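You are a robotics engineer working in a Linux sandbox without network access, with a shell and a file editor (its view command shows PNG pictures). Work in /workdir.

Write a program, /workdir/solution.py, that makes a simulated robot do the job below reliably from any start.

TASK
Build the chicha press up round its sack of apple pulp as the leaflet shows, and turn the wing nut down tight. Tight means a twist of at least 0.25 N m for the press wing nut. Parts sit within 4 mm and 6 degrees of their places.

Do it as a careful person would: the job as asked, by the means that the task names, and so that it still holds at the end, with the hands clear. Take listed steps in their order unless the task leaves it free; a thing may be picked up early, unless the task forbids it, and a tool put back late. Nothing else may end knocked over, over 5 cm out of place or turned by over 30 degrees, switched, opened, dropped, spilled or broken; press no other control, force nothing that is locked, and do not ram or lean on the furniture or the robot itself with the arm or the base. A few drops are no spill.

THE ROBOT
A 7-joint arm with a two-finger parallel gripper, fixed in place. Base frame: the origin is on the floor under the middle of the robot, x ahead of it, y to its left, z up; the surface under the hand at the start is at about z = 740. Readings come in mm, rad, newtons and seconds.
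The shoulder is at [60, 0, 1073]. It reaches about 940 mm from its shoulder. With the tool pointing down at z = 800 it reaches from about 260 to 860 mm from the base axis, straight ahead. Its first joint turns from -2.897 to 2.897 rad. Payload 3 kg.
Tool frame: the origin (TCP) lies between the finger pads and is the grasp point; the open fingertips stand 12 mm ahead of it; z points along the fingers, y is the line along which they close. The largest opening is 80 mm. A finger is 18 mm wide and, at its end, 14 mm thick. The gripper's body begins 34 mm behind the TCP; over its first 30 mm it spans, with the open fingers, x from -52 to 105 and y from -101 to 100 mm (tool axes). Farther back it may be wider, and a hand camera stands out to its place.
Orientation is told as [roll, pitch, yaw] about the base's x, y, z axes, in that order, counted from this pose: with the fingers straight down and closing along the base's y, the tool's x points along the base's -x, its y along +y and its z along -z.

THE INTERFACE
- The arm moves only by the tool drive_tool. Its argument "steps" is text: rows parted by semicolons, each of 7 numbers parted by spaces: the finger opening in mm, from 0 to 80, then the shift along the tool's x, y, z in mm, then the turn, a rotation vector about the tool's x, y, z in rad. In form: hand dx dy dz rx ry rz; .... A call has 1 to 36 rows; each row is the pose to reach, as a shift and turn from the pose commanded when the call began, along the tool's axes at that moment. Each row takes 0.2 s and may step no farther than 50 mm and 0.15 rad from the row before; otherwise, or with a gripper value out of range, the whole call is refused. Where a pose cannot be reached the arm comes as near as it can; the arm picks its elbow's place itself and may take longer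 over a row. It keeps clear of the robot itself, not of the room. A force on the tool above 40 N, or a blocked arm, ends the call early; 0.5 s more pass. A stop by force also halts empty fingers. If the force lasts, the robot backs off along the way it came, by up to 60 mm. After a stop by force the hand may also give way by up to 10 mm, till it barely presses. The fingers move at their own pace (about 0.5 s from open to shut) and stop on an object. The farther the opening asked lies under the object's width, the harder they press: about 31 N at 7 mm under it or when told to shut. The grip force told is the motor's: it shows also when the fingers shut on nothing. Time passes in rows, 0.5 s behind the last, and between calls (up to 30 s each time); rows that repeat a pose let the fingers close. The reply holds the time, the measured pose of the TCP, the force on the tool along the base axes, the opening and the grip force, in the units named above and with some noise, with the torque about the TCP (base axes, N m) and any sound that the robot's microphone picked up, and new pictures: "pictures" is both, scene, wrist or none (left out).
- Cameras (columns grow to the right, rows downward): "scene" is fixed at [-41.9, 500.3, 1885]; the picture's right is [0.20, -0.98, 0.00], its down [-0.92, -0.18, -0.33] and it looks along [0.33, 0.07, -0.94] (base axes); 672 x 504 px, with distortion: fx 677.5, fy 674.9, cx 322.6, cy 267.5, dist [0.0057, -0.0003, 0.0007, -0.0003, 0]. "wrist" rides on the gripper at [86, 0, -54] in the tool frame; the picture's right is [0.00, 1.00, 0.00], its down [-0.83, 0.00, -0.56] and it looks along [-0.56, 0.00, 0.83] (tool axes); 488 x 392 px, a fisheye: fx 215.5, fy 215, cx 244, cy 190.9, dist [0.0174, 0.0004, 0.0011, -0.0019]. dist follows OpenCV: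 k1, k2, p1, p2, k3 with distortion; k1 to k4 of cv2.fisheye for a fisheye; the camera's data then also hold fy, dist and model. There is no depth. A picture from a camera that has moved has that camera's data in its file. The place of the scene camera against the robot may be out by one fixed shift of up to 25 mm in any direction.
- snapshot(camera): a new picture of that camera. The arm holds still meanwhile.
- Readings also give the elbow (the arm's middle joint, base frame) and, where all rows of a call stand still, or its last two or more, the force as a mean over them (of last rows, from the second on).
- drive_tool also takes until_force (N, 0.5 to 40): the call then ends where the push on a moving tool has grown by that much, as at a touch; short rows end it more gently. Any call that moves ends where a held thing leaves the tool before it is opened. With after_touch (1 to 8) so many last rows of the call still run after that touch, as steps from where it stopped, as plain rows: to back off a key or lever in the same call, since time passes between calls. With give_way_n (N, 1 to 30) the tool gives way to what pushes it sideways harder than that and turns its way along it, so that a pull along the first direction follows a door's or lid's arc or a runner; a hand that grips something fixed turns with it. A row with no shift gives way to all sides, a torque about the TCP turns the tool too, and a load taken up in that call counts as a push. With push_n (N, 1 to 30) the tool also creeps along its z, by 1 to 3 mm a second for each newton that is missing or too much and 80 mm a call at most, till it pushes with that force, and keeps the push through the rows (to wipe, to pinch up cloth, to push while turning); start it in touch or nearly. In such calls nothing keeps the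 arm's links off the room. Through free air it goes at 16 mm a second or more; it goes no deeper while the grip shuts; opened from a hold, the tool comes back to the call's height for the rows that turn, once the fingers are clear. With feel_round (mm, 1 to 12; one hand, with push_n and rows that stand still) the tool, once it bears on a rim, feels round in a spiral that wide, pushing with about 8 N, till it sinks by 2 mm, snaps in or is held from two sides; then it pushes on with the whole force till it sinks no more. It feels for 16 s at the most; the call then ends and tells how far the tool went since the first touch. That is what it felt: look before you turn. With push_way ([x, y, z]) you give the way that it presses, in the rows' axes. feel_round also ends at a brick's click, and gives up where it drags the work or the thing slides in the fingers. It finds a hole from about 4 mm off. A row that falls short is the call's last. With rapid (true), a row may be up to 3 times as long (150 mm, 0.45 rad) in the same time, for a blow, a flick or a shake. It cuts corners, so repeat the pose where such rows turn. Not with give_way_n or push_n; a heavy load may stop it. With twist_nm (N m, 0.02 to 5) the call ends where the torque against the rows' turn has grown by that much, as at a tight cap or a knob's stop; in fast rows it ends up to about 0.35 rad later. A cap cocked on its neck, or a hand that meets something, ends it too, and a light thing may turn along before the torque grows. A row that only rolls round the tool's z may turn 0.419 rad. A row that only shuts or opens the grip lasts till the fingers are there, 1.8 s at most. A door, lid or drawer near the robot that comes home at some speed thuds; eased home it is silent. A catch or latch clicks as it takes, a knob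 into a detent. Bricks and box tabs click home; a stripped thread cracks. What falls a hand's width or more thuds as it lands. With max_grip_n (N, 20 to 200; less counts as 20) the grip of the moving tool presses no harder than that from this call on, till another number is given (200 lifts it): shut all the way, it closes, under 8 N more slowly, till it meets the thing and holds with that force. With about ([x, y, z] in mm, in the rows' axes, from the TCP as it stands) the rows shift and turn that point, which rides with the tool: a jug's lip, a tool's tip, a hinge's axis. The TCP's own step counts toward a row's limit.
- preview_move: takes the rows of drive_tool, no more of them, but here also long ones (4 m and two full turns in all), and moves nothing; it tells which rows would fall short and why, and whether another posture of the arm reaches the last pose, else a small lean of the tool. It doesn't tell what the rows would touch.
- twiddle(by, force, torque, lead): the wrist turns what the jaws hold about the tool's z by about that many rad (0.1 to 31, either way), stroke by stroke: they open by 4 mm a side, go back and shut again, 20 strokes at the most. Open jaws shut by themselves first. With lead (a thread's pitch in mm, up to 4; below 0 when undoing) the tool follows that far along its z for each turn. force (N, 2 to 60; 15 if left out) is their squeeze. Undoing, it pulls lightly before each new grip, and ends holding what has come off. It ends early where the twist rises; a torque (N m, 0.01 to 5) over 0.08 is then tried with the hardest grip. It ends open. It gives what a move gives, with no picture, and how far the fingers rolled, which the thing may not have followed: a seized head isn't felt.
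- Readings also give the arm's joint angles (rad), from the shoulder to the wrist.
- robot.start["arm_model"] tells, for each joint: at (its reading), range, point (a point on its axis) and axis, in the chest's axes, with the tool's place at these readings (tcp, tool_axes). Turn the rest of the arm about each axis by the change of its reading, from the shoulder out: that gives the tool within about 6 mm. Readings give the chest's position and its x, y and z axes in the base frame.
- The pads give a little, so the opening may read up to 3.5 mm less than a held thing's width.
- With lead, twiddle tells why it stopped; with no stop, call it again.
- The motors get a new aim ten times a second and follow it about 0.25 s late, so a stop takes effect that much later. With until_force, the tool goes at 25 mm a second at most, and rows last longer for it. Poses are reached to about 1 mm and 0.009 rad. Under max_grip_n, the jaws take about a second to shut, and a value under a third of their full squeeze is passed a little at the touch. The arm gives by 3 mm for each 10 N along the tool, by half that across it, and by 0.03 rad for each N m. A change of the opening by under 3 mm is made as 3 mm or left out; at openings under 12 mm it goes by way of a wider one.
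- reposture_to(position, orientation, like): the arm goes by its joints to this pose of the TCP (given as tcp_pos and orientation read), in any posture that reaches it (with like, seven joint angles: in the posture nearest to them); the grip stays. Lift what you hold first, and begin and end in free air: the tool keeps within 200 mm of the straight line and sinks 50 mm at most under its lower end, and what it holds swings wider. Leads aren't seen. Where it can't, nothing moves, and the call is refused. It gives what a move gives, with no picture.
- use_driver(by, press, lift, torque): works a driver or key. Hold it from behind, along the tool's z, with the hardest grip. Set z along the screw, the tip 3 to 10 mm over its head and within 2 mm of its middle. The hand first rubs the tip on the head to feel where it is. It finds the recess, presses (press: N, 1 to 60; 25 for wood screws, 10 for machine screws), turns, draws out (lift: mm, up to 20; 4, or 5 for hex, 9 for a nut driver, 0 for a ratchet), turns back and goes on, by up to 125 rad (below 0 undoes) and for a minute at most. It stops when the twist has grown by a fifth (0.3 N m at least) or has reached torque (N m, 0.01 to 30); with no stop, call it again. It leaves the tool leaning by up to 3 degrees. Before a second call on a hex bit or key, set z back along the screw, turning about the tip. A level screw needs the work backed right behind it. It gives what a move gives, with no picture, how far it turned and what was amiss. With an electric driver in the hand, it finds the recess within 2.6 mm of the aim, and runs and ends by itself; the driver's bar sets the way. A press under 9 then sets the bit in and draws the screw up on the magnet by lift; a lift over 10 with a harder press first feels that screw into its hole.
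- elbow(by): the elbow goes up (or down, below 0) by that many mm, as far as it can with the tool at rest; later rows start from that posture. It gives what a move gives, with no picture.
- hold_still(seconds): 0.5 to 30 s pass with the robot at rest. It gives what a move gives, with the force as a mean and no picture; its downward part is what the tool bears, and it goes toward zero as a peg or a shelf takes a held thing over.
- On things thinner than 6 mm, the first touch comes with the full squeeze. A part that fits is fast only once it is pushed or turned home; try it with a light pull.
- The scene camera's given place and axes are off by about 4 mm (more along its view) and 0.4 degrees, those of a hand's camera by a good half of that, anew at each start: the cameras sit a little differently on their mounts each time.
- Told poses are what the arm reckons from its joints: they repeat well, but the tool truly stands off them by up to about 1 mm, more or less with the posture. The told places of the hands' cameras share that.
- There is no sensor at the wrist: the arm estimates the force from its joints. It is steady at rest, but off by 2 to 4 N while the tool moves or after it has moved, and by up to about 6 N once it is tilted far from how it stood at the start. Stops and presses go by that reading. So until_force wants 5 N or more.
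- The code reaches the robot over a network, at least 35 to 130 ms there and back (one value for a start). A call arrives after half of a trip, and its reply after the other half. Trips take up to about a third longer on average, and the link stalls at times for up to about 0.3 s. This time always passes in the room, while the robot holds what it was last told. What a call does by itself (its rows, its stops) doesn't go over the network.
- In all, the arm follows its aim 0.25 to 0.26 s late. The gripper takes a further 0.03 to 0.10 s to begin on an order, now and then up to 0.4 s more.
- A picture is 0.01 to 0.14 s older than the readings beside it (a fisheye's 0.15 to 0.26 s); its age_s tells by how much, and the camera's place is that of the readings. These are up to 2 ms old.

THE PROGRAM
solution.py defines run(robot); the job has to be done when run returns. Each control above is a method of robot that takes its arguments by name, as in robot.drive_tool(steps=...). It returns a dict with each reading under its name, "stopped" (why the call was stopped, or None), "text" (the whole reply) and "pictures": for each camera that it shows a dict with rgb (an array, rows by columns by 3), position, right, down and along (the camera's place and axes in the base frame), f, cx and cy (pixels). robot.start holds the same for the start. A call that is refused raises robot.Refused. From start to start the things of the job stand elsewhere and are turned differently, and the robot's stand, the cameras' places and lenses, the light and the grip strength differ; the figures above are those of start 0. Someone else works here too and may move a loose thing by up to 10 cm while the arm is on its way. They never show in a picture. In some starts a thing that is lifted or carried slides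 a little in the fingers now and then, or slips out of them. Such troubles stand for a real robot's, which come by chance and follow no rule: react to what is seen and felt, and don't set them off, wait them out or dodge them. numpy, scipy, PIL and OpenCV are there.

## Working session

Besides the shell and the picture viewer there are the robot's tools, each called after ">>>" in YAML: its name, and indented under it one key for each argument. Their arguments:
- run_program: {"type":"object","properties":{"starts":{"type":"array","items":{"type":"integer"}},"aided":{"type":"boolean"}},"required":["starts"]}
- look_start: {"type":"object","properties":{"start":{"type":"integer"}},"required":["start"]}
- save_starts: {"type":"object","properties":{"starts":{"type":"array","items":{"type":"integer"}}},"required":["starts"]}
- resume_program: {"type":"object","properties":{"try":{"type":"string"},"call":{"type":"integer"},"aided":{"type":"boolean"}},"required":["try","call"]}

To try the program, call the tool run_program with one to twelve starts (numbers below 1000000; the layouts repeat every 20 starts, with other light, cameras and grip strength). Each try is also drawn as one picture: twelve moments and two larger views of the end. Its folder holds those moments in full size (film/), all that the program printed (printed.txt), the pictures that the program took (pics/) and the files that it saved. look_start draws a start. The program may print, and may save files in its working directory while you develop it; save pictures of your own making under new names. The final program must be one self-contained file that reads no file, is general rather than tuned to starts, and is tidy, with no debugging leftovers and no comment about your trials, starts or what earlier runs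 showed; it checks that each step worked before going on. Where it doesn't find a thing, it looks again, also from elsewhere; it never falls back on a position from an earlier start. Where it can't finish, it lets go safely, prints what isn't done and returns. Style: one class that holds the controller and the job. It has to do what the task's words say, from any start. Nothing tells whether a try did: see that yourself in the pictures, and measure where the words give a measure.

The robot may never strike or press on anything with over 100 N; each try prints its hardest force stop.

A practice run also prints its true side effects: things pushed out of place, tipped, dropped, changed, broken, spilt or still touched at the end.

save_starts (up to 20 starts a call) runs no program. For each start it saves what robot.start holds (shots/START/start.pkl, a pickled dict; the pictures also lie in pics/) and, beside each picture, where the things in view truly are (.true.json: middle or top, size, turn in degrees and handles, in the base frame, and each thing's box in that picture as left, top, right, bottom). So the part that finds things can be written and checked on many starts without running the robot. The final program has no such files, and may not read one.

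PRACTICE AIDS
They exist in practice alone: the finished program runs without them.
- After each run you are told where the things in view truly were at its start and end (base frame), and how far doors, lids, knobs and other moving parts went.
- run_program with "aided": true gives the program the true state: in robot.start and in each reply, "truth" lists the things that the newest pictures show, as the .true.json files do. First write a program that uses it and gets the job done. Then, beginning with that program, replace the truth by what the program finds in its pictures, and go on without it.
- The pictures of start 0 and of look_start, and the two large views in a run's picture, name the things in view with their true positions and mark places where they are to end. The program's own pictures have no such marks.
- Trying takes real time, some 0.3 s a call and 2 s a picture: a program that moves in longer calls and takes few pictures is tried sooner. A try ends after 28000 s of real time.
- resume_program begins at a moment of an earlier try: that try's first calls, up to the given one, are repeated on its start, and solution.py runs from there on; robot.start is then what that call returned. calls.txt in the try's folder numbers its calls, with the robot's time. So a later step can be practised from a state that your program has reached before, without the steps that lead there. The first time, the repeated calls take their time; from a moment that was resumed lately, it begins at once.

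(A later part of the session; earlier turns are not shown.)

```bash
cd /workdir && cat src/10_arm.py src/20_vision.py
```

```text
    def __init__(self, robot):
        self.robot = robot
        self.shapes, self.grasps = shapes(), grasps()
        self.things, self.seen_on_table, self.held, self.press = [], [], None, None
        self.mount, self.white = np.zeros(6), np.zeros(2)
        self.random = np.random.default_rng(0)
        self.note(robot.start)
        self.asked = min(self.opening, 80.0)
        self.lens = compose(inverse(self.tool), camera_pose(robot.start['pictures']['wrist']))
        self.shoulder = np.add(robot.start['chest position'], robot.start['arm_model']['point'][0])
        self.roll_range = robot.start['arm_model']['range'][6]

    # ------------------------------------------------------------------ moving

    def note(self, reply):
        """Takes in a reply's readings and tells whether the call was stopped."""
        self.set_tool((Rotation.from_euler('xyz', reply['orientation']).as_matrix() @ DOWN, np.array(reply['tcp_pos'], float)))
        self.opening, self.joints, self.reply = reply['grip_width'], np.array(reply['joint angles']), reply
        return bool(reply['stopped'])

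    def set_tool(self, pose):
        self.tool = pose
        if self.held:
            self.held.part.pose = compose(pose, self.held.pose)

    def send(self, rows, **limits):
        steps = ';'.join(' '.join(f'{v:.4f}' for v in (self.asked, *row)) for row in rows)
        return self.note(self.robot.drive_tool(steps=steps, **limits))

    def drive(self, poses, pace=45.0, **limits):
        """Takes the tool through poses at a pace in mm per row; tells whether it was stopped."""
        path, last = [], self.tool
        for pose in poses:
            shift, spin = pose[1] - last[1], turn_vector(pose[0] @ last[0].T)
            count = max(1, int(np.ceil(max(np.linalg.norm(shift) / pace, np.linalg.norm(spin) / 0.125))))
            path += [(turn(spin * k / count) @ last[0], last[1] + shift * k / count) for k in range(1, count + 1)]
            last = pose
        while path:
            local = [compose(inverse(self.tool), pose) for pose in path[:36]]
            rows = list(itertools.takewhile(lambda row: np.linalg.norm(row[3:]) < 1.8,
                                            (np.r_[shift, turn_vector(axes)] for axes, shift in local)))
            if np.linalg.norm(rows[0][:3]) > 50 or np.linalg.norm(rows[0][3:]) > 0.15:
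                raise Trouble('the arm does not follow its path')
            if self.send(rows, **limits):
                return True
            path = path[len(rows):]
        return False

    def settle(self, pose, tolerance=0.6):
        """Corrects the tool's pose till the foot of the held part, or the TCP, is where it should be."""
        point = np.zeros(3)
        if self.held:
            cloud = self.held.part.shape.cloud @ self.held.pose[0].T + self.held.pose[1]
            heights = cloud @ pose[0][2]
            point = cloud[heights < heights.min() + 3].mean(0)
        for _ in range(2):
            error = (self.tool[0] - pose[0]) @ point + self.tool[1] - pose[1]
            if np.linalg.norm(error * (1, 1, 0.5)) < tolerance:
                break
            self.drive([pose, pose], 10)

    def set_opening(self, width):
        self.asked = float(np.clip(width, 0, 80))
        self.send([np.zeros(6)] * 2)

    def look(self):
        """A new view from the hand camera."""
        picture = self.robot.snapshot(camera='wrist')['pictures']['wrist']
        self.set_tool(compose(camera_pose(picture), inverse(self.lens)))
        return self.make_view(picture, self.tool)

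    def posture(self, axes, points):
        """How the arm stands, with its elbow well up, for one tool pose or many, and how much that strains it."""
        def dot(a, b):
            return (a * b).sum(-1)

        def mix(a, b, angle):
            return np.cos(angle)[..., None] * a + np.sin(angle)[..., None] * b

        along = axes[..., None, :, 2]
        foot = points[..., None, :] - HAND_LENGTH * along - self.shoulder
        level = unit(np.cross(Z, foot))
        ahead = unit(np.cross(along, level))
        link = mix(ahead, np.cross(along, ahead), np.linspace(-1.5, 1.5, 21))
        side, wrist = np.cross(link, along), foot - WRIST_OFFSET * link
        reach, straight, level = np.linalg.norm(wrist, axis=-1), unit(wrist), unit(np.cross(Z, wrist))
        up = np.cross(straight, level)
        dip = np.arccos(np.clip((reach ** 2 + FOREARM ** 2 - UPPER_ARM ** 2) / (2 * reach * FOREARM), -1, 1))
        sine = dot(straight, side) / np.tan(dip + FOREARM_KINK) / np.hypot(dot(up, side), dot(level, side))
        swivel = np.arcsin(np.clip(sine, -1, 1)) - np.arctan2(dot(up, side), dot(level, side))
        up = mix(up, level, swivel)
        fore, hinge = mix(straight, -up, dip + FOREARM_KINK), np.cross(up, straight)
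        bend = np.arctan2(dot(fore, link), dot(fore, along))
        twist = np.arctan2(dot(np.cross(hinge, side), fore), dot(hinge, side))
        middle = np.mean(self.roll_range)
        roll = wrap(np.arctan2(dot(axes[..., None, :, 0], side), -dot(axes[..., None, :, 0], link)), middle - np.pi)
        excess = np.maximum([(reach - 685) / 10, (240 - reach) / 10, (-0.3 - bend) / 0.1, (abs(twist) - 1.0) / 0.3,
                             (abs(swivel) - 0.15) / 0.3, (abs(sine) > 1) * 9.0], 0)
        strain = np.where(excess.max(0) > 2.2, np.inf, (excess ** 2).sum(0))
        elbow = wrist - FOREARM * mix(straight, -up, dip)
        lift = np.arctan2(dot(elbow, np.cross(level, Z)), elbow[..., 2]) - UPPER_ARM_KINK
        joints = [np.arctan2(wrist[..., 1], wrist[..., 0]), lift, 0 * lift, np.arccos(fore[..., 2]) - lift, twist, bend, roll]
        strain_at_roll = np.maximum((abs(roll - middle) - np.ptp(self.roll_range) / 2 + 0.3) / 0.25, 0) ** 2
        table = np.concatenate([np.stack([strain + strain_at_roll, reach, *joints], -1), wrist + self.shoulder, side, fore], -1)
        best = ((excess[2:] ** 2).sum(0) + swivel ** 2 + 0.05 * twist ** 2).argmin(-1)
        table = np.take_along_axis(table, best[..., None, None], -2)[..., 0, :]
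        wrist, side, fore = np.split(table[..., 9:], 3, -1)
        balls = np.stack([wrist, wrist + 75 * side, wrist + 65 * side - 90 * fore, wrist - 130 * fore, wrist - 230 * fore], -2)
        return Record(strain=table[..., 0], reach=table[..., 1], joints=table[..., 2:9], balls=balls)

    def to_polar(self, pose, roll=None):
        """A tool pose as azimuth, radius and height round the shoulder, lean (two numbers) and spin."""
        offset = pose[1] - self.shoulder
        axes = turn(-heading(offset) * Z) @ pose[0]
        lean = unit(np.cross(-Z, axes[:, 2])) * np.arccos(np.clip(-axes[2, 2], -1, 1))
        roll = self.posture(*pose).joints[6] if roll is None else roll
        spin = wrap(heading(-turn(-lean) @ axes[:, 0]), -roll - np.pi)
        return np.array([heading(offset), np.hypot(*offset[:2]), pose[1][2], lean[0], lean[1], spin])

    def from_polar(self, polar):
        azimuth, radius, height, forward, sideways, spin = polar
        facing = turn(azimuth * Z)
        return (facing @ turn([forward, sideways, 0]) @ turn(spin * Z) @ DOWN,
                self.shoulder * [1, 1, 0] + facing @ (radius, 0, height))

    def cloud(self, without=()):
        """Points on all the things that stand about."""
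        skipped = [*without, self.held and self.held.part]
        return np.vstack([np.full((1, 3), 1e4)] + [t.shape.cloud @ t.pose[0].T + t.pose[1] for t in self.things
                                                   if not any(t is other for other in skipped)])

    def room(self, pose, opening, cloud):
        """The gaps that the fingers, and the rest of the hand and arm, keep from a cloud and from the table."""
        local = (cloud - pose[1]) @ pose[0]
        balls = self.posture(*pose).balls
        tall = cloud[cloud[:, 2] > balls[:, 2].min() - 90]
        arm = np.linalg.norm(tall[:, None] - balls, axis=2).min(initial=balls[:, 2].min() - TABLE) - 68
        solids, gaps = hand_solids(round(opening)), []
        for group in (solids[:6], solids[6:]):
            low, high = np.min([s.low for s in group], 0), np.max([s.high for s in group], 0)
            near = local[((local > low - 25) & (local < high + 25)).all(1)]
            lowest = min(np.minimum(pose[0][2] * s.low, pose[0][2] * s.high).sum() for s in group)
            gaps.append(min([gap_to(s, near).min(initial=25) for s in group] + [pose[1][2] + lowest - TABLE + 2.5]))
        return gaps[0], min(gaps[1], arm)

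    def free_gap(self, pose, cloud):
        """The gap that the hand and what it holds keep from everything else."""
        gap = min(self.room(pose, self.opening, cloud))
        if self.held:
            axes, origin = compose(pose, self.held.pose)
            kind = self.held.part.shape
            near = (cloud[np.linalg.norm(cloud - origin, axis=1) < kind.size + 25] - origin) @ axes
            gap = min([gap, (kind.cloud @ axes[2]).min() + origin[2] - TABLE] + [gap_to(s, near).min(initial=25) for s in kind.bulk])
        return gap

    def within_reach(self, polar, least, most):
        """A polar pose as a plain one, moved in or out till the wrist is so far from the shoulder."""
        for _ in range(3):
            reach = self.posture(*self.from_polar(polar)).reach
            polar = polar + np.eye(6)[1] * (np.clip(reach, least, most) - reach)
        return self.from_polar(polar)

    def sweep(self, first, last):
        """Poses between two polar ones, drawn in where they would be out of reach."""
        change = last - first
        length = np.linalg.norm(change[:3] * [max(first[1], last[1]), 1, 1])
        count = int(np.ceil(max(length / 40, (abs(change[0] + change[5]) + np.linalg.norm(change[3:5])) / 0.115, 1)))
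        return [self.within_reach(first + change * k / count, 222, 708) for k in range(1, count + 1)]

    def route(self, goal):
        """The lowest path to a pose that goes up, across and down with room to spare."""
        first, last = self.to_polar(self.tool, self.joints[6]), self.to_polar(goal)
        cloud = self.cloud()
        margin = min(20, self.free_gap(self.tool, cloud) - 1, self.free_gap(goal, cloud) - 1)
        for height in np.arange(max(first[2], last[2]), max(first[2], last[2], TABLE + 450) + 1, 25):
            up, down = first.copy(), last.copy()
            up[2] = down[2] = height
            across = self.sweep(up, down)
            spare = margin if len(across) < 3 else 20
            if all(self.free_gap(pose, cloud) > spare for pose in across[1:-1]):
                break
        return (self.sweep(first, up) + across + across[-1:] + self.sweep(down, last))[:-1] + [goal, goal]

    def travel(self, goal, opening=None):
        """Goes through free air to a pose."""
        self.asked = self.asked if opening is None else opening
        stopped = self.drive(self.route(goal))
        if stopped or np.linalg.norm(self.tool[1] - goal[1]) > 8 or np.linalg.norm(turn_vector(self.tool[0] @ goal[0].T)) > 0.08:
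            raise Trouble(f'the arm did not get to its goal ({self.reply["stopped"]})')

    # ------------------------------------------------------------------ pictures

    def make_view(self, picture, tool=None):
        """A picture made ready for fitting: colour classes and the directions of its edges."""
        rgb = np.asarray(picture['rgb'], np.uint8)
        view = Record(told=camera_pose(picture), rgb=rgb, tool=tool,
                      focal=np.array([picture['f'], picture.get('fy', picture['f'])]), opening=self.opening,
                      centre=np.array([picture['cx'], picture['cy']]), dist=np.array(picture.get('dist', [0] * 5)),
                      fisheye=picture.get('model') == 'fisheye')
        soft = np.log(cv2.GaussianBlur(rgb.astype(np.float32), (0, 0), 0.7) + 12)
        dx, dy = (cv2.Sobel(soft, cv2.CV_32F, *d, scale=0.125) for d in ((1, 0), (0, 1)))
        tensor = cv2.GaussianBlur(np.dstack([(dx * dx - dy * dy).sum(2), 2 * (dx * dy).sum(2),
                                             (dx * dx + dy * dy).sum(2)]), (0, 0), 0.8)
        view.depth = np.broadcast_to(np.uint16(FAR), rgb.shape[:2])
        view.flow = (127 * tensor[..., :2] / (tensor[..., 2:] + 0.035 ** 2)).astype(np.int8)
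        self.update_view(view)
        return view

    def update_view(self, view):
        """Applies the camera's calibration and white balance, and masks the hand."""
        view.axes, view.position = view.told[0].T, view.told[1]
        if view.tool is not None:
            view.position = view.position + self.mount[:3] @ view.axes
            view.axes = turn(self.mount[3:]).T @ view.axes
        tint = self.tints(view) - self.white
        chroma = tint.sum(2)
        hue = tint[..., 1] / np.maximum(chroma, 1e-3)
        view.colours = (np.select([hue > 0.5, hue > 0.2], [WOOD, BROWN], RED) * (chroma > 0.27)).astype(np.uint8)
        view.blind = np.zeros(chroma.shape, np.uint8)
        if view.tool is not None:
            rows, columns = np.indices(chroma.shape)
            view.blind[np.hypot(columns - view.centre[0], rows - view.centre[1]) > 236] = 1
            for s in hand_solids(view.opening)[:6]:
                corners = np.array(list(itertools.product(*zip(s.low - 0.5, s.high + 0.5))))
                pixels = self.project(view, corners @ view.tool[0].T + view.tool[1])
                cv2.fillConvexPoly(view.blind, cv2.convexHull(np.rint(pixels).astype(np.int32)), 1)
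            body = np.c_[np.full(15, 19.0), np.linspace(-101, 101, 15), np.full(15, -32.0)]
            rim = np.vstack([self.project(view, body @ view.tool[0].T + view.tool[1]), [[600, 500], [-100, 500]]])
            cv2.fillPoly(view.blind, [np.rint(rim).astype(np.int32)], 1)
        view.blind[:2] = view.blind[-2:] = view.blind[:, :2] = view.blind[:, -2:] = 1

    @staticmethod
    def tints(view):
        """Log ratios of red to green and of green to blue."""
        return -np.diff(np.log(cv2.GaussianBlur(view.rgb.astype(np.float32), (0, 0), 0.8) + 4), axis=2)

    @staticmethod
    def project(view, points):
        q = (points - view.position) @ view.axes.T
        k = view.dist
        if view.fisheye:
            r = np.hypot(q[..., 0], q[..., 1]) + 1e-9
            angle = np.arctan2(r, q[..., 2])
            square = np.minimum(angle * angle, 2.5)
            scale = angle * (1 + square * (k[0] + square * (k[1] + square * (k[2] + square * k[3])))) / r
        else:
            scale = 1 / np.maximum(q[..., 2], 1.0)
            scale = scale * (1 + k[0] * (q[..., 0] ** 2 + q[..., 1] ** 2) * scale ** 2)
        return q[..., :2] * scale[..., None] * view.focal + view.centre

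    @staticmethod
    def pixel_index(view, pixels):
        height, width = view.blind.shape
        return (np.clip(pixels[..., 1] + 0.5, 0, height - 1).astype(int),
                np.clip(pixels[..., 0] + 0.5, 0, width - 1).astype(int))

    @staticmethod
    def depths(view, rays, things):
        """How far rays from the camera go till they meet one of these things."""
        depths = np.full(rays.shape[:-1], np.inf)
        for thing in things:
            axes, origin = thing.pose
            offset = origin - view.position
            near = offset @ offset - (rays @ offset) ** 2 < thing.shape.size ** 2
            if near.any():
                local = rays[near] @ axes
                depths[near] = np.min([depths[near]] + [ray_to(s, -offset @ axes, local) for s in thing.shape.bulk], 0)
        return depths

    def hidden(self, view, points, things):
        rays = points - view.position
        return self.depths(view, unit(rays), things) < np.linalg.norm(rays, axis=-1) - 1.5

    def shade(self, views):
        """Gives each view a depth picture of the things that are known."""
        for view in views:
            height, width = view.blind.shape
            flat = (np.dstack(np.meshgrid(np.arange(0.5, width, 2), np.arange(0.5, height, 2))) - view.centre) / view.focal
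            angle = np.linalg.norm(flat, axis=2, keepdims=True)
            angle = angle / (1 + view.dist[0] * angle ** 2)
            rays = np.dstack([unit(flat) * np.sin(angle), np.cos(angle)]) @ view.axes
            depth = cv2.erode(np.minimum(self.depths(view, rays, self.things), FAR).astype(np.uint16), np.ones((2, 2)))
            view.depth = cv2.resize(depth, (width, height), interpolation=cv2.INTER_NEAREST)

    def nearest_views(self, views, point, count):
        """The views that show a point best."""
        shown = [v for v in views if not v.blind[self.pixel_index(v, self.project(v, point))]]
        return sorted(shown, key=lambda v: np.linalg.norm(v.position - point))[:count]

    def colour_share(self, views, points, colour, fresh=False):
        """For each point, the share of the views in which it has this colour; fresh leaves known things out."""
        votes, weights = np.zeros(points.shape[:-1]), np.zeros(points.shape[:-1])
        for view in views:
            index = self.pixel_index(view, self.project(view, points))
            distance, depth = np.linalg.norm(points - view.position, axis=-1), view.depth[index]
            right = view.colours[index] == colour
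            weight = (view.blind[index] == 0) * (distance < depth + 4) * np.clip(2.5 - distance / 260, 0.02, 1)
            if fresh:
                weight *= np.where(right & (depth < FAR), 0.1, 1)
            votes += weight * right
            weights += weight
        return votes / np.maximum(weights, 0.7 if len(views) > 1 else 0.01)

    # ------------------------------------------------------------------ fitting shapes

    def edge_samples(self, view, edges, axes, origins):
        """Where edges show for one pose or many: points, pixels, unit normals and weights."""
        eye = np.einsum('...ij,...i->...j', axes, view.position - origins)
        first, second = (eye @ n.T > (n * edges[:, :3]).sum(1) for n in (edges[:, 6:9], edges[:, 9:12]))
        weights = np.where(first ^ second, 1.0, 0.5 * (first & (edges[:, 12] == 0)))
        back = np.swapaxes(axes, -1, -2)
        points = edges[:, :3] @ back + origins[..., None, :]
        pixels = self.project(view, points)
        along = self.project(view, points + edges[:, 3:6] @ back) - pixels
        length = np.hypot(along[..., 0], along[..., 1]) + 1e-9
        scale = view.focal[0] / np.linalg.norm(origins - view.position, axis=-1)[..., None]
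        weights = weights * np.minimum(length / scale, 1) * (view.blind[self.pixel_index(view, pixels)] == 0)
        return points, pixels, along[..., ::-1] * [-1, 1] / length[..., None], weights

    def edge_match(self, view, pixels, normals):
        """1 where the picture has an edge across the normal, -1 where it has one along it."""
        flow = view.flow[self.pixel_index(view, pixels)]
        u, v = normals[..., 0], normals[..., 1]
        return (flow[..., 0] * (u * u - v * v) + flow[..., 1] * (2 * u * v)) / 127

    def rate_poses(self, kind, axes, origins, views, samples):
        """How well each of many poses matches the edges in the views."""
        edges = self.shapes[kind].edges
        edges = edges[edges[:, 12] == 0][:samples].astype(np.float32)
        reach = 480 + self.shapes[kind].size
        totals, weights = np.zeros(len(origins)), np.full(len(origins), 0.4 * len(edges))
        for view in views:
            nearness = np.clip((reach - np.linalg.norm(origins - view.position, axis=1)) / 120, 0, 1)
            near = np.flatnonzero(nearness * (view.blind[self.pixel_index(view, self.project(view, origins))] == 0))
            for batch in np.array_split(near, 1 + len(near) * len(edges) // 30000):
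                points, pixels, normals, shown = self.edge_samples(view, edges, axes[batch], origins[batch])
                shown *= np.linalg.norm(points - view.position, axis=-1) < view.depth[self.pixel_index(view, pixels)] + 8
                totals[batch] += nearness[batch] * (shown * self.edge_match(view, pixels, normals)).sum(1)
                weights[batch] += nearness[batch] * shown.sum(1)
        return totals / weights

    def visible_edges(self, view, thing):
        points, pixels, normals, weights = self.edge_samples(view, thing.shape.edges, *thing.pose)
        seen = weights > 0.15
        seen[seen] = ~self.hidden(view, points[seen], [thing] + [t for t in self.things if t is not thing])
        return points[seen], pixels[seen], normals[seen], weights[seen]

    def match(self, thing, views):
        """How well a thing's edges and colour show where it is thought to be, and how much of it is in view."""
        total = weight = coloured = faces = 0.0
        skin = thing.shape.skin[:150]
        points, outward = skin[:, :3] @ thing.pose[0].T + thing.pose[1], skin[:, 3:] @ thing.pose[0].T
        for view in views:
            _, pixels, normals, weights = self.visible_edges(view, thing)
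            total += weights @ self.edge_match(view, pixels, normals)
            weight += weights.sum()
            index = self.pixel_index(view, self.project(view, points))
            facing = np.maximum((unit(view.position - points) * outward).sum(1), 0) * (view.blind[index] == 0)
            facing *= ~self.hidden(view, points, [thing] + [t for t in self.things if t is not thing])
            coloured += facing @ (view.colours[index] == thing.shape.colour)
            faces += facing.sum()
        return Record(edges=total / (weight + 2), colour=coloured / (faces + 1e-6), amount=weight)

    @staticmethod
    def find_edges(view, pixels, normals, reach):
        """The offset, in pixels along each normal, of the likeliest edge, and that edge's strength."""
        steps = np.arange(-reach - 1.5, reach + 1.6, 0.5)
        spots = pixels[:, None] + steps[:, None] * normals[:, None]
        image, side = view.rgb.astype(np.float32), (normals[:, ::-1] * [-1, 1])[:, None]
        profile = sum(cv2.remap(image, (spots + k * side).astype(np.float32), None, cv2.INTER_CUBIC,
                                borderMode=cv2.BORDER_REPLICATE) for k in (-1.2, 0, 1.2)) / 3
        slope = np.linalg.norm(profile[:, 2:] - profile[:, :-2], axis=2)
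        before, here, after = slope[:, :-2], slope[:, 1:-1], slope[:, 2:]
        contrast = here / (profile[:, 2:-2].mean(2) + 25) * (here >= before) * (here > after)
        merit = np.sqrt(np.minimum(contrast, 0.5)) * np.exp(-(steps[2:-2] / reach) ** 2)
        best = np.arange(len(pixels)), merit.argmax(1)
        fine = 0.25 * (before - after)[best] / np.minimum((before - 2 * here + after)[best], -1e-6)
        return steps[2:-2][best[1]] + np.clip(fine, -0.3, 0.3), contrast[best]

    def edge_equations(self, view, thing, reach, pivot):
        """Linear equations for a thing's shift and turn, and for those of the camera on its mount."""
        points, pixels, normals, weights = self.visible_edges(view, thing)
        if not len(points):
            return np.zeros((0, 12)), np.zeros(0), np.zeros(0)
        offsets, contrast = self.find_edges(view, pixels, normals, reach)
        slope = np.stack([((self.project(view, points + 0.1 * e) - pixels) * normals).sum(1) for e in (X, Y, Z)], 1) * 10
        rows = np.hstack([slope, np.cross(points - pivot, slope),
                          -slope @ view.axes.T, -np.cross(points - view.position, slope) @ view.axes.T])
        return rows, offsets, weights * np.clip(contrast / 0.08 - 0.4, 0, 1)

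    def fit(self, thing, views, slack=FLAT, reaches=(4, 3, 2, 1.5, 1.5), frame=None):
        """Moves a thing onto its edges in the views; slack is how far it may be off, along and about a frame."""
        axes, pivot = frame or (np.eye(3), self.middle(thing))
        basis, moved = np.kron(np.eye(2), axes) * slack, np.zeros(6)
        for reach in reaches:
            rows, offsets, weights = map(np.concatenate, zip(*(self.edge_equations(v, thing, reach, pivot) for v in views)))
            rows, step = rows[:, :6] @ basis, np.zeros(6)
            for _ in range(4):
                weighted = rows.T * (weights / (1 + ((offsets - rows @ step) * 3 / reach) ** 2))
                step = np.linalg.solve(weighted @ rows + 0.5 * np.eye(6), weighted @ offsets - 0.5 * moved)
            moved += step
            shift, spin = np.split(basis @ step, 2)
            thing.pose = turn(spin) @ thing.pose[0], turn(spin) @ (thing.pose[1] - pivot) + pivot + shift

    def hunt(self, thing, views, slack, frame=None):
        """Fits a thing that may be far off, starting from many poses about its own, and gives its rating."""
        axes, pivot = frame or (np.eye(3), self.middle(thing))
        first, tries = thing.pose, []
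        for k in range(30):
            shift, spin = np.split(np.kron(np.eye(2), axes) @ (self.random.normal(size=6) * slack * min(k, 1)), 2)
            thing.pose = compose((turn(spin), pivot + shift), shifted(first, -pivot))
            self.fit(thing, views, slack, (12, 8, 5, 3, 2, 1.5), frame)
            tries.append((self.rating(thing, views), -k, thing.pose))
        rating, _, thing.pose = max(tries)
        return rating

    def calibrate(self, things, views, reaches):
        """Fits the hand camera's place on its mount, together with things that stand on the table."""
        size = 6 + 3 * len(things)
        prior = np.r_[(0.5 / np.array([2, 2, 4, 0.004, 0.004, 0.004])) ** 2, np.tile([0.01, 0.01, 10], len(things))]
        for reach in reaches:
            equations = []
            for (k, thing), view in itertools.product(enumerate(things), views):
                if np.linalg.norm(view.position - thing.pose[1]) < 450:
                    rows, offsets, weights = self.edge_equations(view, thing, reach, thing.pose[1])
                    wide = np.zeros((len(rows), size))
                    wide[:, :6], wide[:, 6 + 3 * k:9 + 3 * k] = rows[:, 6:], rows[:, [0, 1, 5]]
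                    equations.append((wide, offsets, weights))
            rows, offsets, weights = map(np.concatenate, zip(*equations))
            step, pull = np.zeros(size), prior * np.r_[self.mount, np.zeros(size - 6)]
            for _ in range(5):
                weighted = rows.T * (weights / (1 + ((offsets - rows @ step) * 3 / reach) ** 2))
                step = np.linalg.solve(weighted @ rows + np.diag(prior), weighted @ offsets - pull)
            self.mount = self.mount + step[:6]
            for thing, (dx, dy, spin) in zip(things, step[6:].reshape(-1, 3)):
                thing.pose = turn(spin * Z) @ thing.pose[0], thing.pose[1] + (dx, dy, 0)
            for view in views:
                self.update_view(view)

    def thing(self, kind, pose):
        return Record(kind=kind, shape=self.shapes[kind], pose=pose, placed=False, doubtful=True, score=1.0)

    def balance_white(self, views, centre):
        """Takes the table's colour as neutral."""
        points = self.grid(centre, 250, 10) + TABLE * Z
        tints = np.vstack([self.tints(v)[self.pixel_index(v, self.project(v, points))][
            v.blind[self.pixel_index(v, self.project(v, points))] == 0] for v in views])
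        self.white = np.median(tints[tints.sum(1) < np.percentile(tints.sum(1), 20) + 0.12], 0)
        for view in views:
            self.update_view(view)

    @staticmethod
    def grid(centre, radius, step):
        """Points at height zero that cover a disc."""
        ticks = np.arange(-(radius // step), radius // step + 1) * step
        offsets = np.array([(x, y, 0.0) for x in ticks for y in ticks if x * x + y * y <= radius * radius])
        return offsets + np.array([centre[0], centre[1], 0.0])
```

```bash
cd /workdir && cat src/30_search.py src/40_plan.py
```

```text
    # ------------------------------------------------------------------ finding things

    def spot_press(self, views, cells):
        """The likeliest of these places for the red pan with its sack, and how well it fits."""
        cells = cells[self.colour_share(views, cells + SACK_TOP * Z, WOOD) > 0.3]
        if not len(cells):
            return 0.0, None
        ring = turn(np.outer(np.arange(16) * np.pi / 8, Z)) @ X
        pan, sack, beyond = (self.colour_share(views, cells[:, None] + radius * ring + height * Z, colour).mean(1)
                             for radius, height, colour in ((92, 62, RED), (36, SACK_TOP, WOOD), (118, 68, RED)))
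        scores = (pan - beyond) * sack
        return scores.max(), cells[scores > scores.max() - 0.03].mean(0)

    def find_press(self, views, guess):
        score, origin = self.spot_press(views, self.grid(guess, 200, 6) + TABLE * Z)
        if score < 0.25:
            return None
        views = self.nearest_views(views, origin + SACK_TOP * Z, 8)
        press = self.thing('press', (np.eye(3), origin))
        spins = turn(np.outer(np.radians(np.arange(0, 360, 1.5)), Z))
        feet = np.array([turn(a * Z) @ (r, y, h) for a, h in zip(np.radians([60, 180, 300, 0]), (6, 6, 6, 48))
                         for r in (112, 120) for y in (-8, 8)])
        for reaches in ((6, 4, 3), (3, 2, 1.5)):
            self.fit(press, views, FLAT * [1, 1, 0, 0, 0, 0], reaches)
            scores = self.rate_poses('press', spins, np.tile(press.pose[1], (len(spins), 1)), views, 600)
            scores += 0.3 * self.colour_share(views, feet @ spins.transpose(0, 2, 1) + press.pose[1], RED).mean(1)
            press.pose = spins[scores.argmax()], press.pose[1]
        self.fit(press, views, FLAT, (2, 1.5))
        return press if self.match(press, views).edges > 0.3 else None

    def loose_colour(self, views, colour, centre, radius, heights, step=5):
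        """Points above the table that show a colour which no known thing accounts for."""
        cells = self.grid(centre, radius, step) + TABLE * Z
        found = []
        for height in heights:
            points = cells + height * Z
            points = points[self.colour_share(views, points, colour, fresh=True) > 0.65]
            if colour == BROWN:
                points = points[self.colour_share(views, points + (110 - height) * Z, BROWN) < 0.6]
            found.append(points)
        return np.vstack(found)

    def colour_rating(self, kind, axes, origins, views):
        skin = self.shapes[kind].skin[:12]
        points = (skin[:, :3] - 2.5 * skin[:, 3:]) @ axes.transpose(0, 2, 1) + origins[:, None]
        return self.colour_share(views, points, self.shapes[kind].colour).mean(1)

    def resting_poses(self, kind, rest, views, centre, radius):
        """Many poses in which a thing might rest on the table in this way."""
        form = self.shapes[kind]
        heights = form.cloud @ rest[2]
        spins = turn(np.outer(np.arange(0, form.period if rest[2, 2] > 0.5 else 2 * np.pi, 9 / form.span), Z)) @ rest
        if form.colour is None:
            spins = turn(np.outer(np.radians(np.arange(-15, 16, 2.5)), Z)) @ self.press.pose[0]
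            cells = self.grid(centre, radius, 9) + TABLE * Z
            cells = cells[(cells - self.press.pose[1]) @ self.press.pose[0][:, 0] < -100]
        elif form.colour == NEUTRAL:
            cells = self.grid(centre, radius, 4 + form.span // 60) + TABLE * Z
        else:
            cells = self.loose_colour(views, form.colour, centre, radius, [form.middle @ rest[2] - heights.min()])
        origins = (cells[:, None] - spins @ form.middle).reshape(-1, 3)
        origins[:, 2] = TABLE - heights.min()
        return np.tile(spins, (len(cells), 1, 1)), origins

    def strewn_poses(self, kind, views, centre, radius):
        """Many poses of any turn about the places that show a thing's colour."""
        form = self.shapes[kind]
        cells = self.loose_colour(views, form.colour, centre, radius, np.arange(6, 100, 9))
        if not len(cells):
            return np.zeros((0, 3, 3)), cells
        axes = Rotation.from_quat(self.random.normal(size=(60000, 4))).as_matrix()
        anchors = form.skin[self.random.integers(len(form.skin), size=len(axes))]
        origins = self.random.choice(cells, len(axes)) - np.einsum('nij,nj->ni', axes, anchors[:, :3] - 4 * anchors[:, 3:])
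        above = (axes[:, 2] @ form.skin[:60, :3].T).min(1) + origins[:, 2] > TABLE - 4
        return axes[above], origins[above]

    def improve(self, kind, axes, origins, views, slack, count):
        """Breeds the best of many poses; gives the best distinct ones."""
        form = self.shapes[kind]
        coloured = form.colour not in (None, NEUTRAL)

        def rate(samples):
            scores = self.rate_poses(kind, axes, origins, views, samples)
            return scores + 0.5 * self.colour_rating(kind, axes, origins, views) if coloured else scores

        def distinct(scores, number):
            marks = np.hstack([origins + axes @ form.middle, abs(axes[:, :, form.long_axis]) * 0.6 * form.span])
            chosen, scores = [], scores.copy()
            while len(chosen) < number and np.isfinite(scores.max()):
                chosen.append(scores.argmax())
                scores[np.linalg.norm(marks - marks[chosen[-1]], axis=1) < 12] = -np.inf
            return chosen

        first = self.colour_rating(kind, axes, origins, views) if coloured else rate(14)
        best = np.argsort(-first)[:2500]
        axes, origins = axes[best], origins[best]
        scores = rate(36)
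        mask = (slack > 0) * np.repeat([1, 1.5 / form.span], 3)
        for spread, number in zip((4, 3, 2.5, 2, 1.5) if slack.all() else (2.5, 1.5), (50, 35, 25, 20, 15)):
            best = distinct(scores, number // (1 + (not slack.all())) + 2 * count)
            noise = self.random.normal(size=(len(best), 24, 6)) * mask * spread
            noise[:, 0] = 0
            roll = axes[best][:, None, :, form.long_axis] * self.random.normal(size=(len(best), 24, 1)) * 0.1 * spread
            noise[:, 1:, 3:] += roll[:, 1:] * (slack.all())
            axes = turn(noise[..., 3:].reshape(-1, 3)) @ np.repeat(axes[best], 24, 0)
            origins = (origins[best][:, None] + noise[..., :3]).reshape(-1, 3)
            scores = rate(60)
        return [(axes[k], origins[k]) for k in distinct(scores, 2 * count + 3)]

    def overlaps(self, thing):
        """Whether a thing would lie inside another or in the table."""
        points = thing.shape.skin[:200, :3] @ thing.pose[0].T + thing.pose[1]
        inside = points[:, 2] < TABLE - 4
        for other in self.things:
            if other is not thing and np.linalg.norm(other.pose[1] - thing.pose[1]) < other.shape.size + thing.shape.size:
                local = (points - other.pose[1]) @ other.pose[0]
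                inside |= np.min([gap_to(s, local) for s in other.shape.solids], 0) < (1 if other.kind == thing.kind else -2)
        return inside.mean() > 0.12

    def shows_through(self, thing, views):
        """How plainly the edges of known things show where this one, if it were real, would hide them."""
        total = weight = 0.0
        for view, other in itertools.product(views, self.things):
            points, pixels, normals, weights = self.visible_edges(view, other)
            total += (weights * self.hidden(view, points, [thing])) @ self.edge_match(view, pixels, normals)
            weight += weights @ self.hidden(view, points, [thing])
        return total / (weight + 8)

    def rating(self, thing, views):
        """How sure it is that a thing is where it is thought to be: above 0.4 where it is."""
        match = self.match(thing, views)
        return match.edges * (min(1, match.colour / 0.7) if thing.shape.colour is not None else 1)

    def search(self, kind, count, views, centre, radius, rest):
        """Adds up to so many things of a kind that rest in this way, or lie anyhow where rest is None."""
        slack = FREE if rest is None else FLAT
        self.shade(views)
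        axes, origins = (self.strewn_poses(kind, views, centre, radius) if rest is None else
                         self.resting_poses(kind, rest, views, centre, radius))
        rated = []
        for pose in self.improve(kind, axes, origins, views, slack, count) if len(axes) else ():
            thing = self.thing(kind, pose)
            near = self.nearest_views(views, self.middle(thing), 6)
            if near and not self.overlaps(thing):
                self.fit(thing, near, slack, (3, 2, 1.5))
                if self.rating(thing, near) > 0.25:
                    self.refit(thing, near)
                    rated.append((self.rating(thing, near), len(rated), thing, near))
        for rating, _, thing, near in sorted(rated, reverse=True):
            if count > 0 and rating > SURE and not self.overlaps(thing) and self.shows_through(thing, near) < rating - 0.12:
                thing.score = rating
                self.things.append(thing)
                count -= 1

    def refit(self, thing, views):
        """Fits a thing with all its freedoms; one that rests flat on the table is kept flat."""
        if thing.kind in ('leaflet', 'rack'):
            return self.fit(thing, views, FLAT, (3, 2, 1.5))
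        tries = []
        for axes, origin in [thing.pose] + [shifted(thing.pose, rise * Z) for rise in (11,) if thing.kind == 'stave']:
            thing.pose = axes, origin
            self.fit(thing, views, FREE, (3, 2, 1.5))
            self.lay_down(thing, views)
            tries.append((self.rating(thing, views), -len(tries), thing.pose))
        thing.pose = max(tries)[2]

    def lay_down(self, thing, views):
        """Sets a thing flat on the table where it nearly is so."""
        axes, origin = thing.pose
        up = np.round(axes[2]) * (abs(axes[2]) > np.cos(0.08))
        bottom = (thing.shape.cloud @ up).min()
        if up.any() and abs(self.middle(thing)[2] - thing.shape.middle @ up + bottom - TABLE) < 4.5:
            thing.pose = turn(np.cross(axes @ up, Z)) @ axes, np.r_[origin[:2], TABLE - bottom]
            self.fit(thing, views, FLAT, (2, 1.5))

    @staticmethod
    def middle(thing):
        return thing.pose[0] @ thing.shape.middle + thing.pose[1]

    def missing(self, kind):
        return STOCK[kind] - sum(t.kind == kind for t in self.things)

    def search_all(self, views, centre, radius, thorough=True):
        """Looks for whatever is missing: upright first, then in other rests, then lying anyhow."""
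        for stage in range(3 if thorough else 1):
            for kind in STOCK:
                rests = [self.shapes[kind].rests[:1], self.shapes[kind].rests[1:],
                         [None] * 3 * (self.shapes[kind].colour not in (None, NEUTRAL))][stage]
                for rest in rests:
                    if self.missing(kind):
                        self.search(kind, self.missing(kind), views, centre, radius, rest)

    # ------------------------------------------------------------------ planning

    def places(self):
        """Where the parts go, in the leaflet's order.

        The way in is a list of (offset outward, rise). A part finds its seat alone from the
        height of its leeway; drops are the heights from which it may be let go by design.
        """
        def place(kind, angle, at, outward, way, leeway, drops=(0,)):
            facing = self.press.pose[0] @ turn(angle * Z)
            return Record(kind=kind, poses=[(facing, self.press.pose[1] + facing @ at)], outward=facing @ outward,
                          way=way, leeway=leeway, drops=drops, parking=False)
        halves = -np.pi / 2, np.pi / 2
        return [
            *(place('stave', k * np.pi / 5 + np.pi / 2, (0, -POCKET_RADIUS, POCKET_FLOOR + STAVE_LENGTH / 2), -Y,
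                    [(4, 125), (0, 28)], 18, (0, 9, 11, 12.5, 13.7, 15, 16.5)) for k in (-2, -3, -4, 5, 4, -1, 0, 1, 2, 3)),
            place('hoop', 0, (0, 0, HOOP_SEAT), X, [(0, 25)], 11, (0, 3, 6, 8)),
            *(place('plate', a, (0, 0, SACK_TOP), Y, [(8, 60), (1, 52)], 6) for a in halves),
            *(place('block', a, (21, 0, NOTCH_FLOOR + 22.5), X, [(6, 20), (0, 15)], 3.5) for a in halves),
            place('washer', 0, (0, 0, NOTCH_FLOOR + 45), X, [(0, SPINDLE_TOP - NOTCH_FLOOR - 38)], 20),
            place('nut', 0, (0, 0, SPINDLE_TOP), X, [(0, 8)], 3)]

    def reach_table(self, kind, options, poses):
        """The tool poses of these grasps on a part in these poses, with a first cost for each."""
        symmetry = self.grasps[kind][1]
        part_axes = np.concatenate([axes @ symmetry for axes, _ in poses])
        part_origins = np.repeat([origin for _, origin in poses], len(symmetry), 0)
        axes = part_axes @ np.array([g.pose[0] for g in options])[:, None]
        points = np.einsum('sij,gj->gsi', part_axes, [g.pose[1] for g in options]) + part_origins
        tilt = np.arccos(np.clip(-axes[..., 2, 2], -1, 1))
        usable = (tilt < 1.15) & (abs(axes[..., 2, 1]) < 0.8)
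        costs = np.full(tilt.shape, np.inf)
        costs[usable] = 4 * tilt[usable] ** 2 + np.max([self.posture(axes[usable], points[usable] + rise * Z).strain
                                                        for rise in (0, 80)], 0)
        lowest = points[..., 2] + TIP * axes[..., 2, 2] - 9 * abs(axes[..., 2, 0]) - TABLE
        return Record(axes=axes, points=points, costs=costs, lowest=lowest, options=options,
                      part_axes=part_axes, part_origins=part_origins)

    @staticmethod
    def above(pose, rise):
        """A tool pose raised, at first along the steepest way that open fingers come off a part."""
        closing = pose[0][:, 1]
        return shifted(pose, min(rise, 28) * unit(Z - closing[2] * closing) + max(rise - 28, 0) * Z)

    def tightness(self, pose, opening, cloud, ease=0.0):
        """The cost of the gaps that the hand keeps at a pose and on its way up from there."""
        cloud = cloud[np.linalg.norm(cloud - pose[1], axis=1) < 420]
        least = np.inf
        for rises in ((0,), (12, 28, 50, 80)):
            swept = np.vstack([cloud + pose[1] - self.above(pose, rise)[1] for rise in rises])
            least = np.minimum(least, self.room(pose, opening, swept))
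            if least[0] < 0.75 - ease or least[1] < 2 - ease:
                return np.inf
        return 0.4 * max(0, 4 - least[0]) + 3 * max(0, 0.75 - least[0]) + 0.3 * max(0, 9 - least[1])

    def blindness(self, tool, part, pose):
        """The share of a part, in this pose, that other things hide from the hand camera."""
        points = part.shape.skin[:16, :3] @ pose[0].T + pose[1]
        camera = Record(position=compose(tool, self.lens)[1])
        return self.hidden(camera, points, [t for t in self.things if t is not part]).mean()

    def best_stance(self, part, table, index, cloud, spreads, drops, limit, ease=0.0):
        """The cheapest way to have the hand at one grasp of a part: tool pose, part pose, opening and drop."""
        best, width = Record(cost=np.inf), table.options[index].width
        for k in np.argsort(table.costs[index]):
            tool, pose = (table.axes[index, k], table.points[index, k]), (table.part_axes[k], table.part_origins[k])
            if table.costs[index, k] >= min(best.cost, limit):
                break
            if table.lowest[index, k] + max(drops) < 1.5 - ease:
                continue
            least = table.costs[index, k] + 8 * self.blindness(shifted(tool, 25 * Z), part, shifted(pose, 25 * Z)) ** 2
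            for (rank, spread), drop in itertools.product(enumerate(spreads), drops):
                cost = least + 0.8 * rank + 0.01 * drop ** 2
                if cost < min(best.cost, limit):
                    cost += self.tightness(shifted(tool, drop * Z), width + spread, cloud, ease)
                    if cost < min(best.cost, limit):
                        best = Record(cost=cost, tool=tool, part=pose, opening=width + spread, drop=drop)
        return best

    def plan(self, part, place, limit):
        """The cheapest grasp that can take a part from where it is to a place, or None."""
        options = self.grasps[part.kind][0]
        pick, put = (self.reach_table(part.kind, options, poses) for poses in ([part.pose], place.poses))
        bounds = np.array([g.cost for g in options]) + pick.costs.min(1) + put.costs.min(1)
        with_part, without_part, best = self.cloud(), self.cloud([part]), None
        for index in np.argsort(bounds):
            if bounds[index] >= limit:
                break
            grasp = options[index]
            spare = limit - grasp.cost
            start = self.best_stance(part, pick, index, with_part, (13, 7), (0,), spare - put.costs[index].min())
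            end = self.best_stance(part, put, index, without_part, (5,), place.drops, spare - start.cost)
            if start.cost + end.cost < spare:
                limit = grasp.cost + start.cost + end.cost
                best = Record(part=part, place=place, grasp=grasp, start=start, end=end, cost=limit)
        return best

    def stance_with_held(self, place):
        """How to have the held part at a place, as it now sits in the fingers; None where that can't be done."""
        part, grasp = self.held.part, Record(pose=inverse(self.held.pose), width=self.held.width)
        table = self.reach_table(part.kind, [grasp], place.poses)
        end = self.best_stance(part, table, 0, self.cloud(), (5,), place.drops, 2 * AWKWARD, 1.5)
        return end if np.isfinite(end.cost) else None

    def points_on(self, thing):
        return thing.shape.cloud @ thing.pose[0].T + thing.pose[1]

    def from_press(self, points):
        return np.linalg.norm((points - self.press.pose[1])[..., :2], axis=-1)

    def lying_on(self, part):
        """The loose parts that lie on this one or over it."""
        found = []
        for other in self.loose_parts():
            if other is not part and np.linalg.norm(other.pose[1] - part.pose[1]) < 200:
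                local = (self.points_on(other)[:, None] - np.outer(np.arange(8, 60, 6), Z) - part.pose[1]) @ part.pose[0]
                if min(gap_to(s, local).min() for s in part.shape.solids) < -1.4 and self.middle(other)[2] > self.middle(part)[2]:
                    found.append(other)
        return found

    def open_spot(self, part):
        """A point on the table, among those seen to bear things, where a part can be taken with ease."""
        hull = cv2.convexHull(np.array(self.seen_on_table, np.float32))
        cells = self.grid(self.press.pose[1], 600, 20)
        cells = cells[[cv2.pointPolygonTest(hull, (x, y), True) > 10 for x, y, _ in cells]]
        cloud = self.cloud([part])
        room = cKDTree(cloud[:, :2]).query(cells[:, :2])[0]
        tall = cKDTree(cloud[cloud[:, 2] > TABLE + 70, :2]).query(cells[:, :2])[0]
        radius = np.linalg.norm(cells[:, :2] - self.shoulder[:2], axis=1)
        merit = (np.minimum(room - part.shape.span, 40) * 2 + np.minimum(tall, 190) * 0.5 - abs(radius - 560) * 0.15
                 - np.linalg.norm(cells[:, :2] - part.pose[1][:2], axis=1) * 0.03)
        return cells[merit.argmax()]

    def parkings(self, part, place):
        """Ways to set a part down in the open, those first from which it is easiest to bring to its place."""
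        spot = self.open_spot(part)
        azimuth = heading(spot - self.shoulder)
        now = abs(part.pose[0][2]).argmax()
        for rest in sorted(part.shape.rests, key=lambda rest: (rest[2, 2] < 0.5, abs(rest[2]).argmax() == now)):
            if rest[2, 2] > 0.5:
                spin = azimuth + heading(place.poses[0][0][:, 0]) - heading(place.poses[0][1] - self.shoulder)
            else:
                spin = azimuth - heading(rest[:, part.shape.long_axis])
            for spins in ([spin], spin + np.arange(1, 12) * np.pi / 6):
                poses = [(axes, np.r_[(spot - axes @ part.shape.middle)[:2], TABLE - (part.shape.cloud @ axes[2]).min()])
                         for axes in turn(np.outer(spins, Z)) @ rest]
                yield Record(kind=part.kind, poses=poses, outward=X, way=[(0, 15)], leeway=4, drops=(0,), parking=True)

    def plan_shove(self, part):
        """Where the shut fingers start and end to push a part farther out into the open, or None."""
        others, everything, body, centre = self.cloud([part]), self.cloud(), self.points_on(part), self.middle(part)
        tree = cKDTree(others)
        tall = cKDTree(others[others[:, 2] > TABLE + 40, :2])
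        least = min(6, tree.query(body)[0].min() - 1.5)
        pushes = []
        for direction in turn(np.outer(np.arange(24) * np.pi / 12, Z)) @ X:
            for length in range(10, 111, 10):
                moved = centre + length * direction
                if tree.query(body + length * direction)[0].min() < least or not self.in_work_area(moved, 60):
                    break
                gain = tall.query(moved[:2])[0] - tall.query(centre[:2])[0] + 0.25 * length
                gain += 15 * abs(direction @ part.pose[0][:, part.shape.long_axis]) ** 8
                if length >= 40:
                    pushes.append((gain, length, direction))
        outward = unit((centre - self.press.pose[1]) * (1, 1, 0))
        leans = [np.zeros(3)] + [tilt * np.cross(Z, turn(swing * Z) @ outward) for tilt in (0.4, 0.6, 0.8) for swing in (0, 0.6, -0.6)]
        tried = []
        for _, length, direction in sorted(pushes, key=lambda push: -push[0]):
            if any(direction is other for other in tried):
                continue
            tried.append(direction)
            stances = []
            for lean, quarter in itertools.product(leans, range(4)):
                axes = turn(lean) @ turn((heading(direction) + quarter * np.pi / 2) * Z) @ DOWN
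                tip = TABLE + np.clip(0.3 * (centre[2] - TABLE), 3, 10)
                start = axes, np.r_[centre[:2], tip - TIP * axes[2, 2] + 9 * abs(axes[2, 0]) + 14.5 * abs(axes[2, 1])]
                start = shifted(start, -TIP * axes[:, 2] * (1, 1, 0))
                for back in range(0, 130, 5):
                    if self.tightness(shifted(start, -back * direction), 0, body, -4) < np.inf:
                        break
                start, end = shifted(start, -back * direction), shifted(start, (length + 8 - back) * direction)
                cost = self.posture(*start).strain + self.posture(*end).strain + lean @ lean
                if cost < 4:
                    cost += self.tightness(start, 0, everything, -2) + self.tightness(end, 0, others, -2)
                if cost < 8 and min(min(self.room((axes, p), 0, others)) for p in between(start[1], end[1], 20)) > 3:
                    stances.append((cost, len(stances), start, end))
            if stances:
                return min(stances)[2:]
        return None
```

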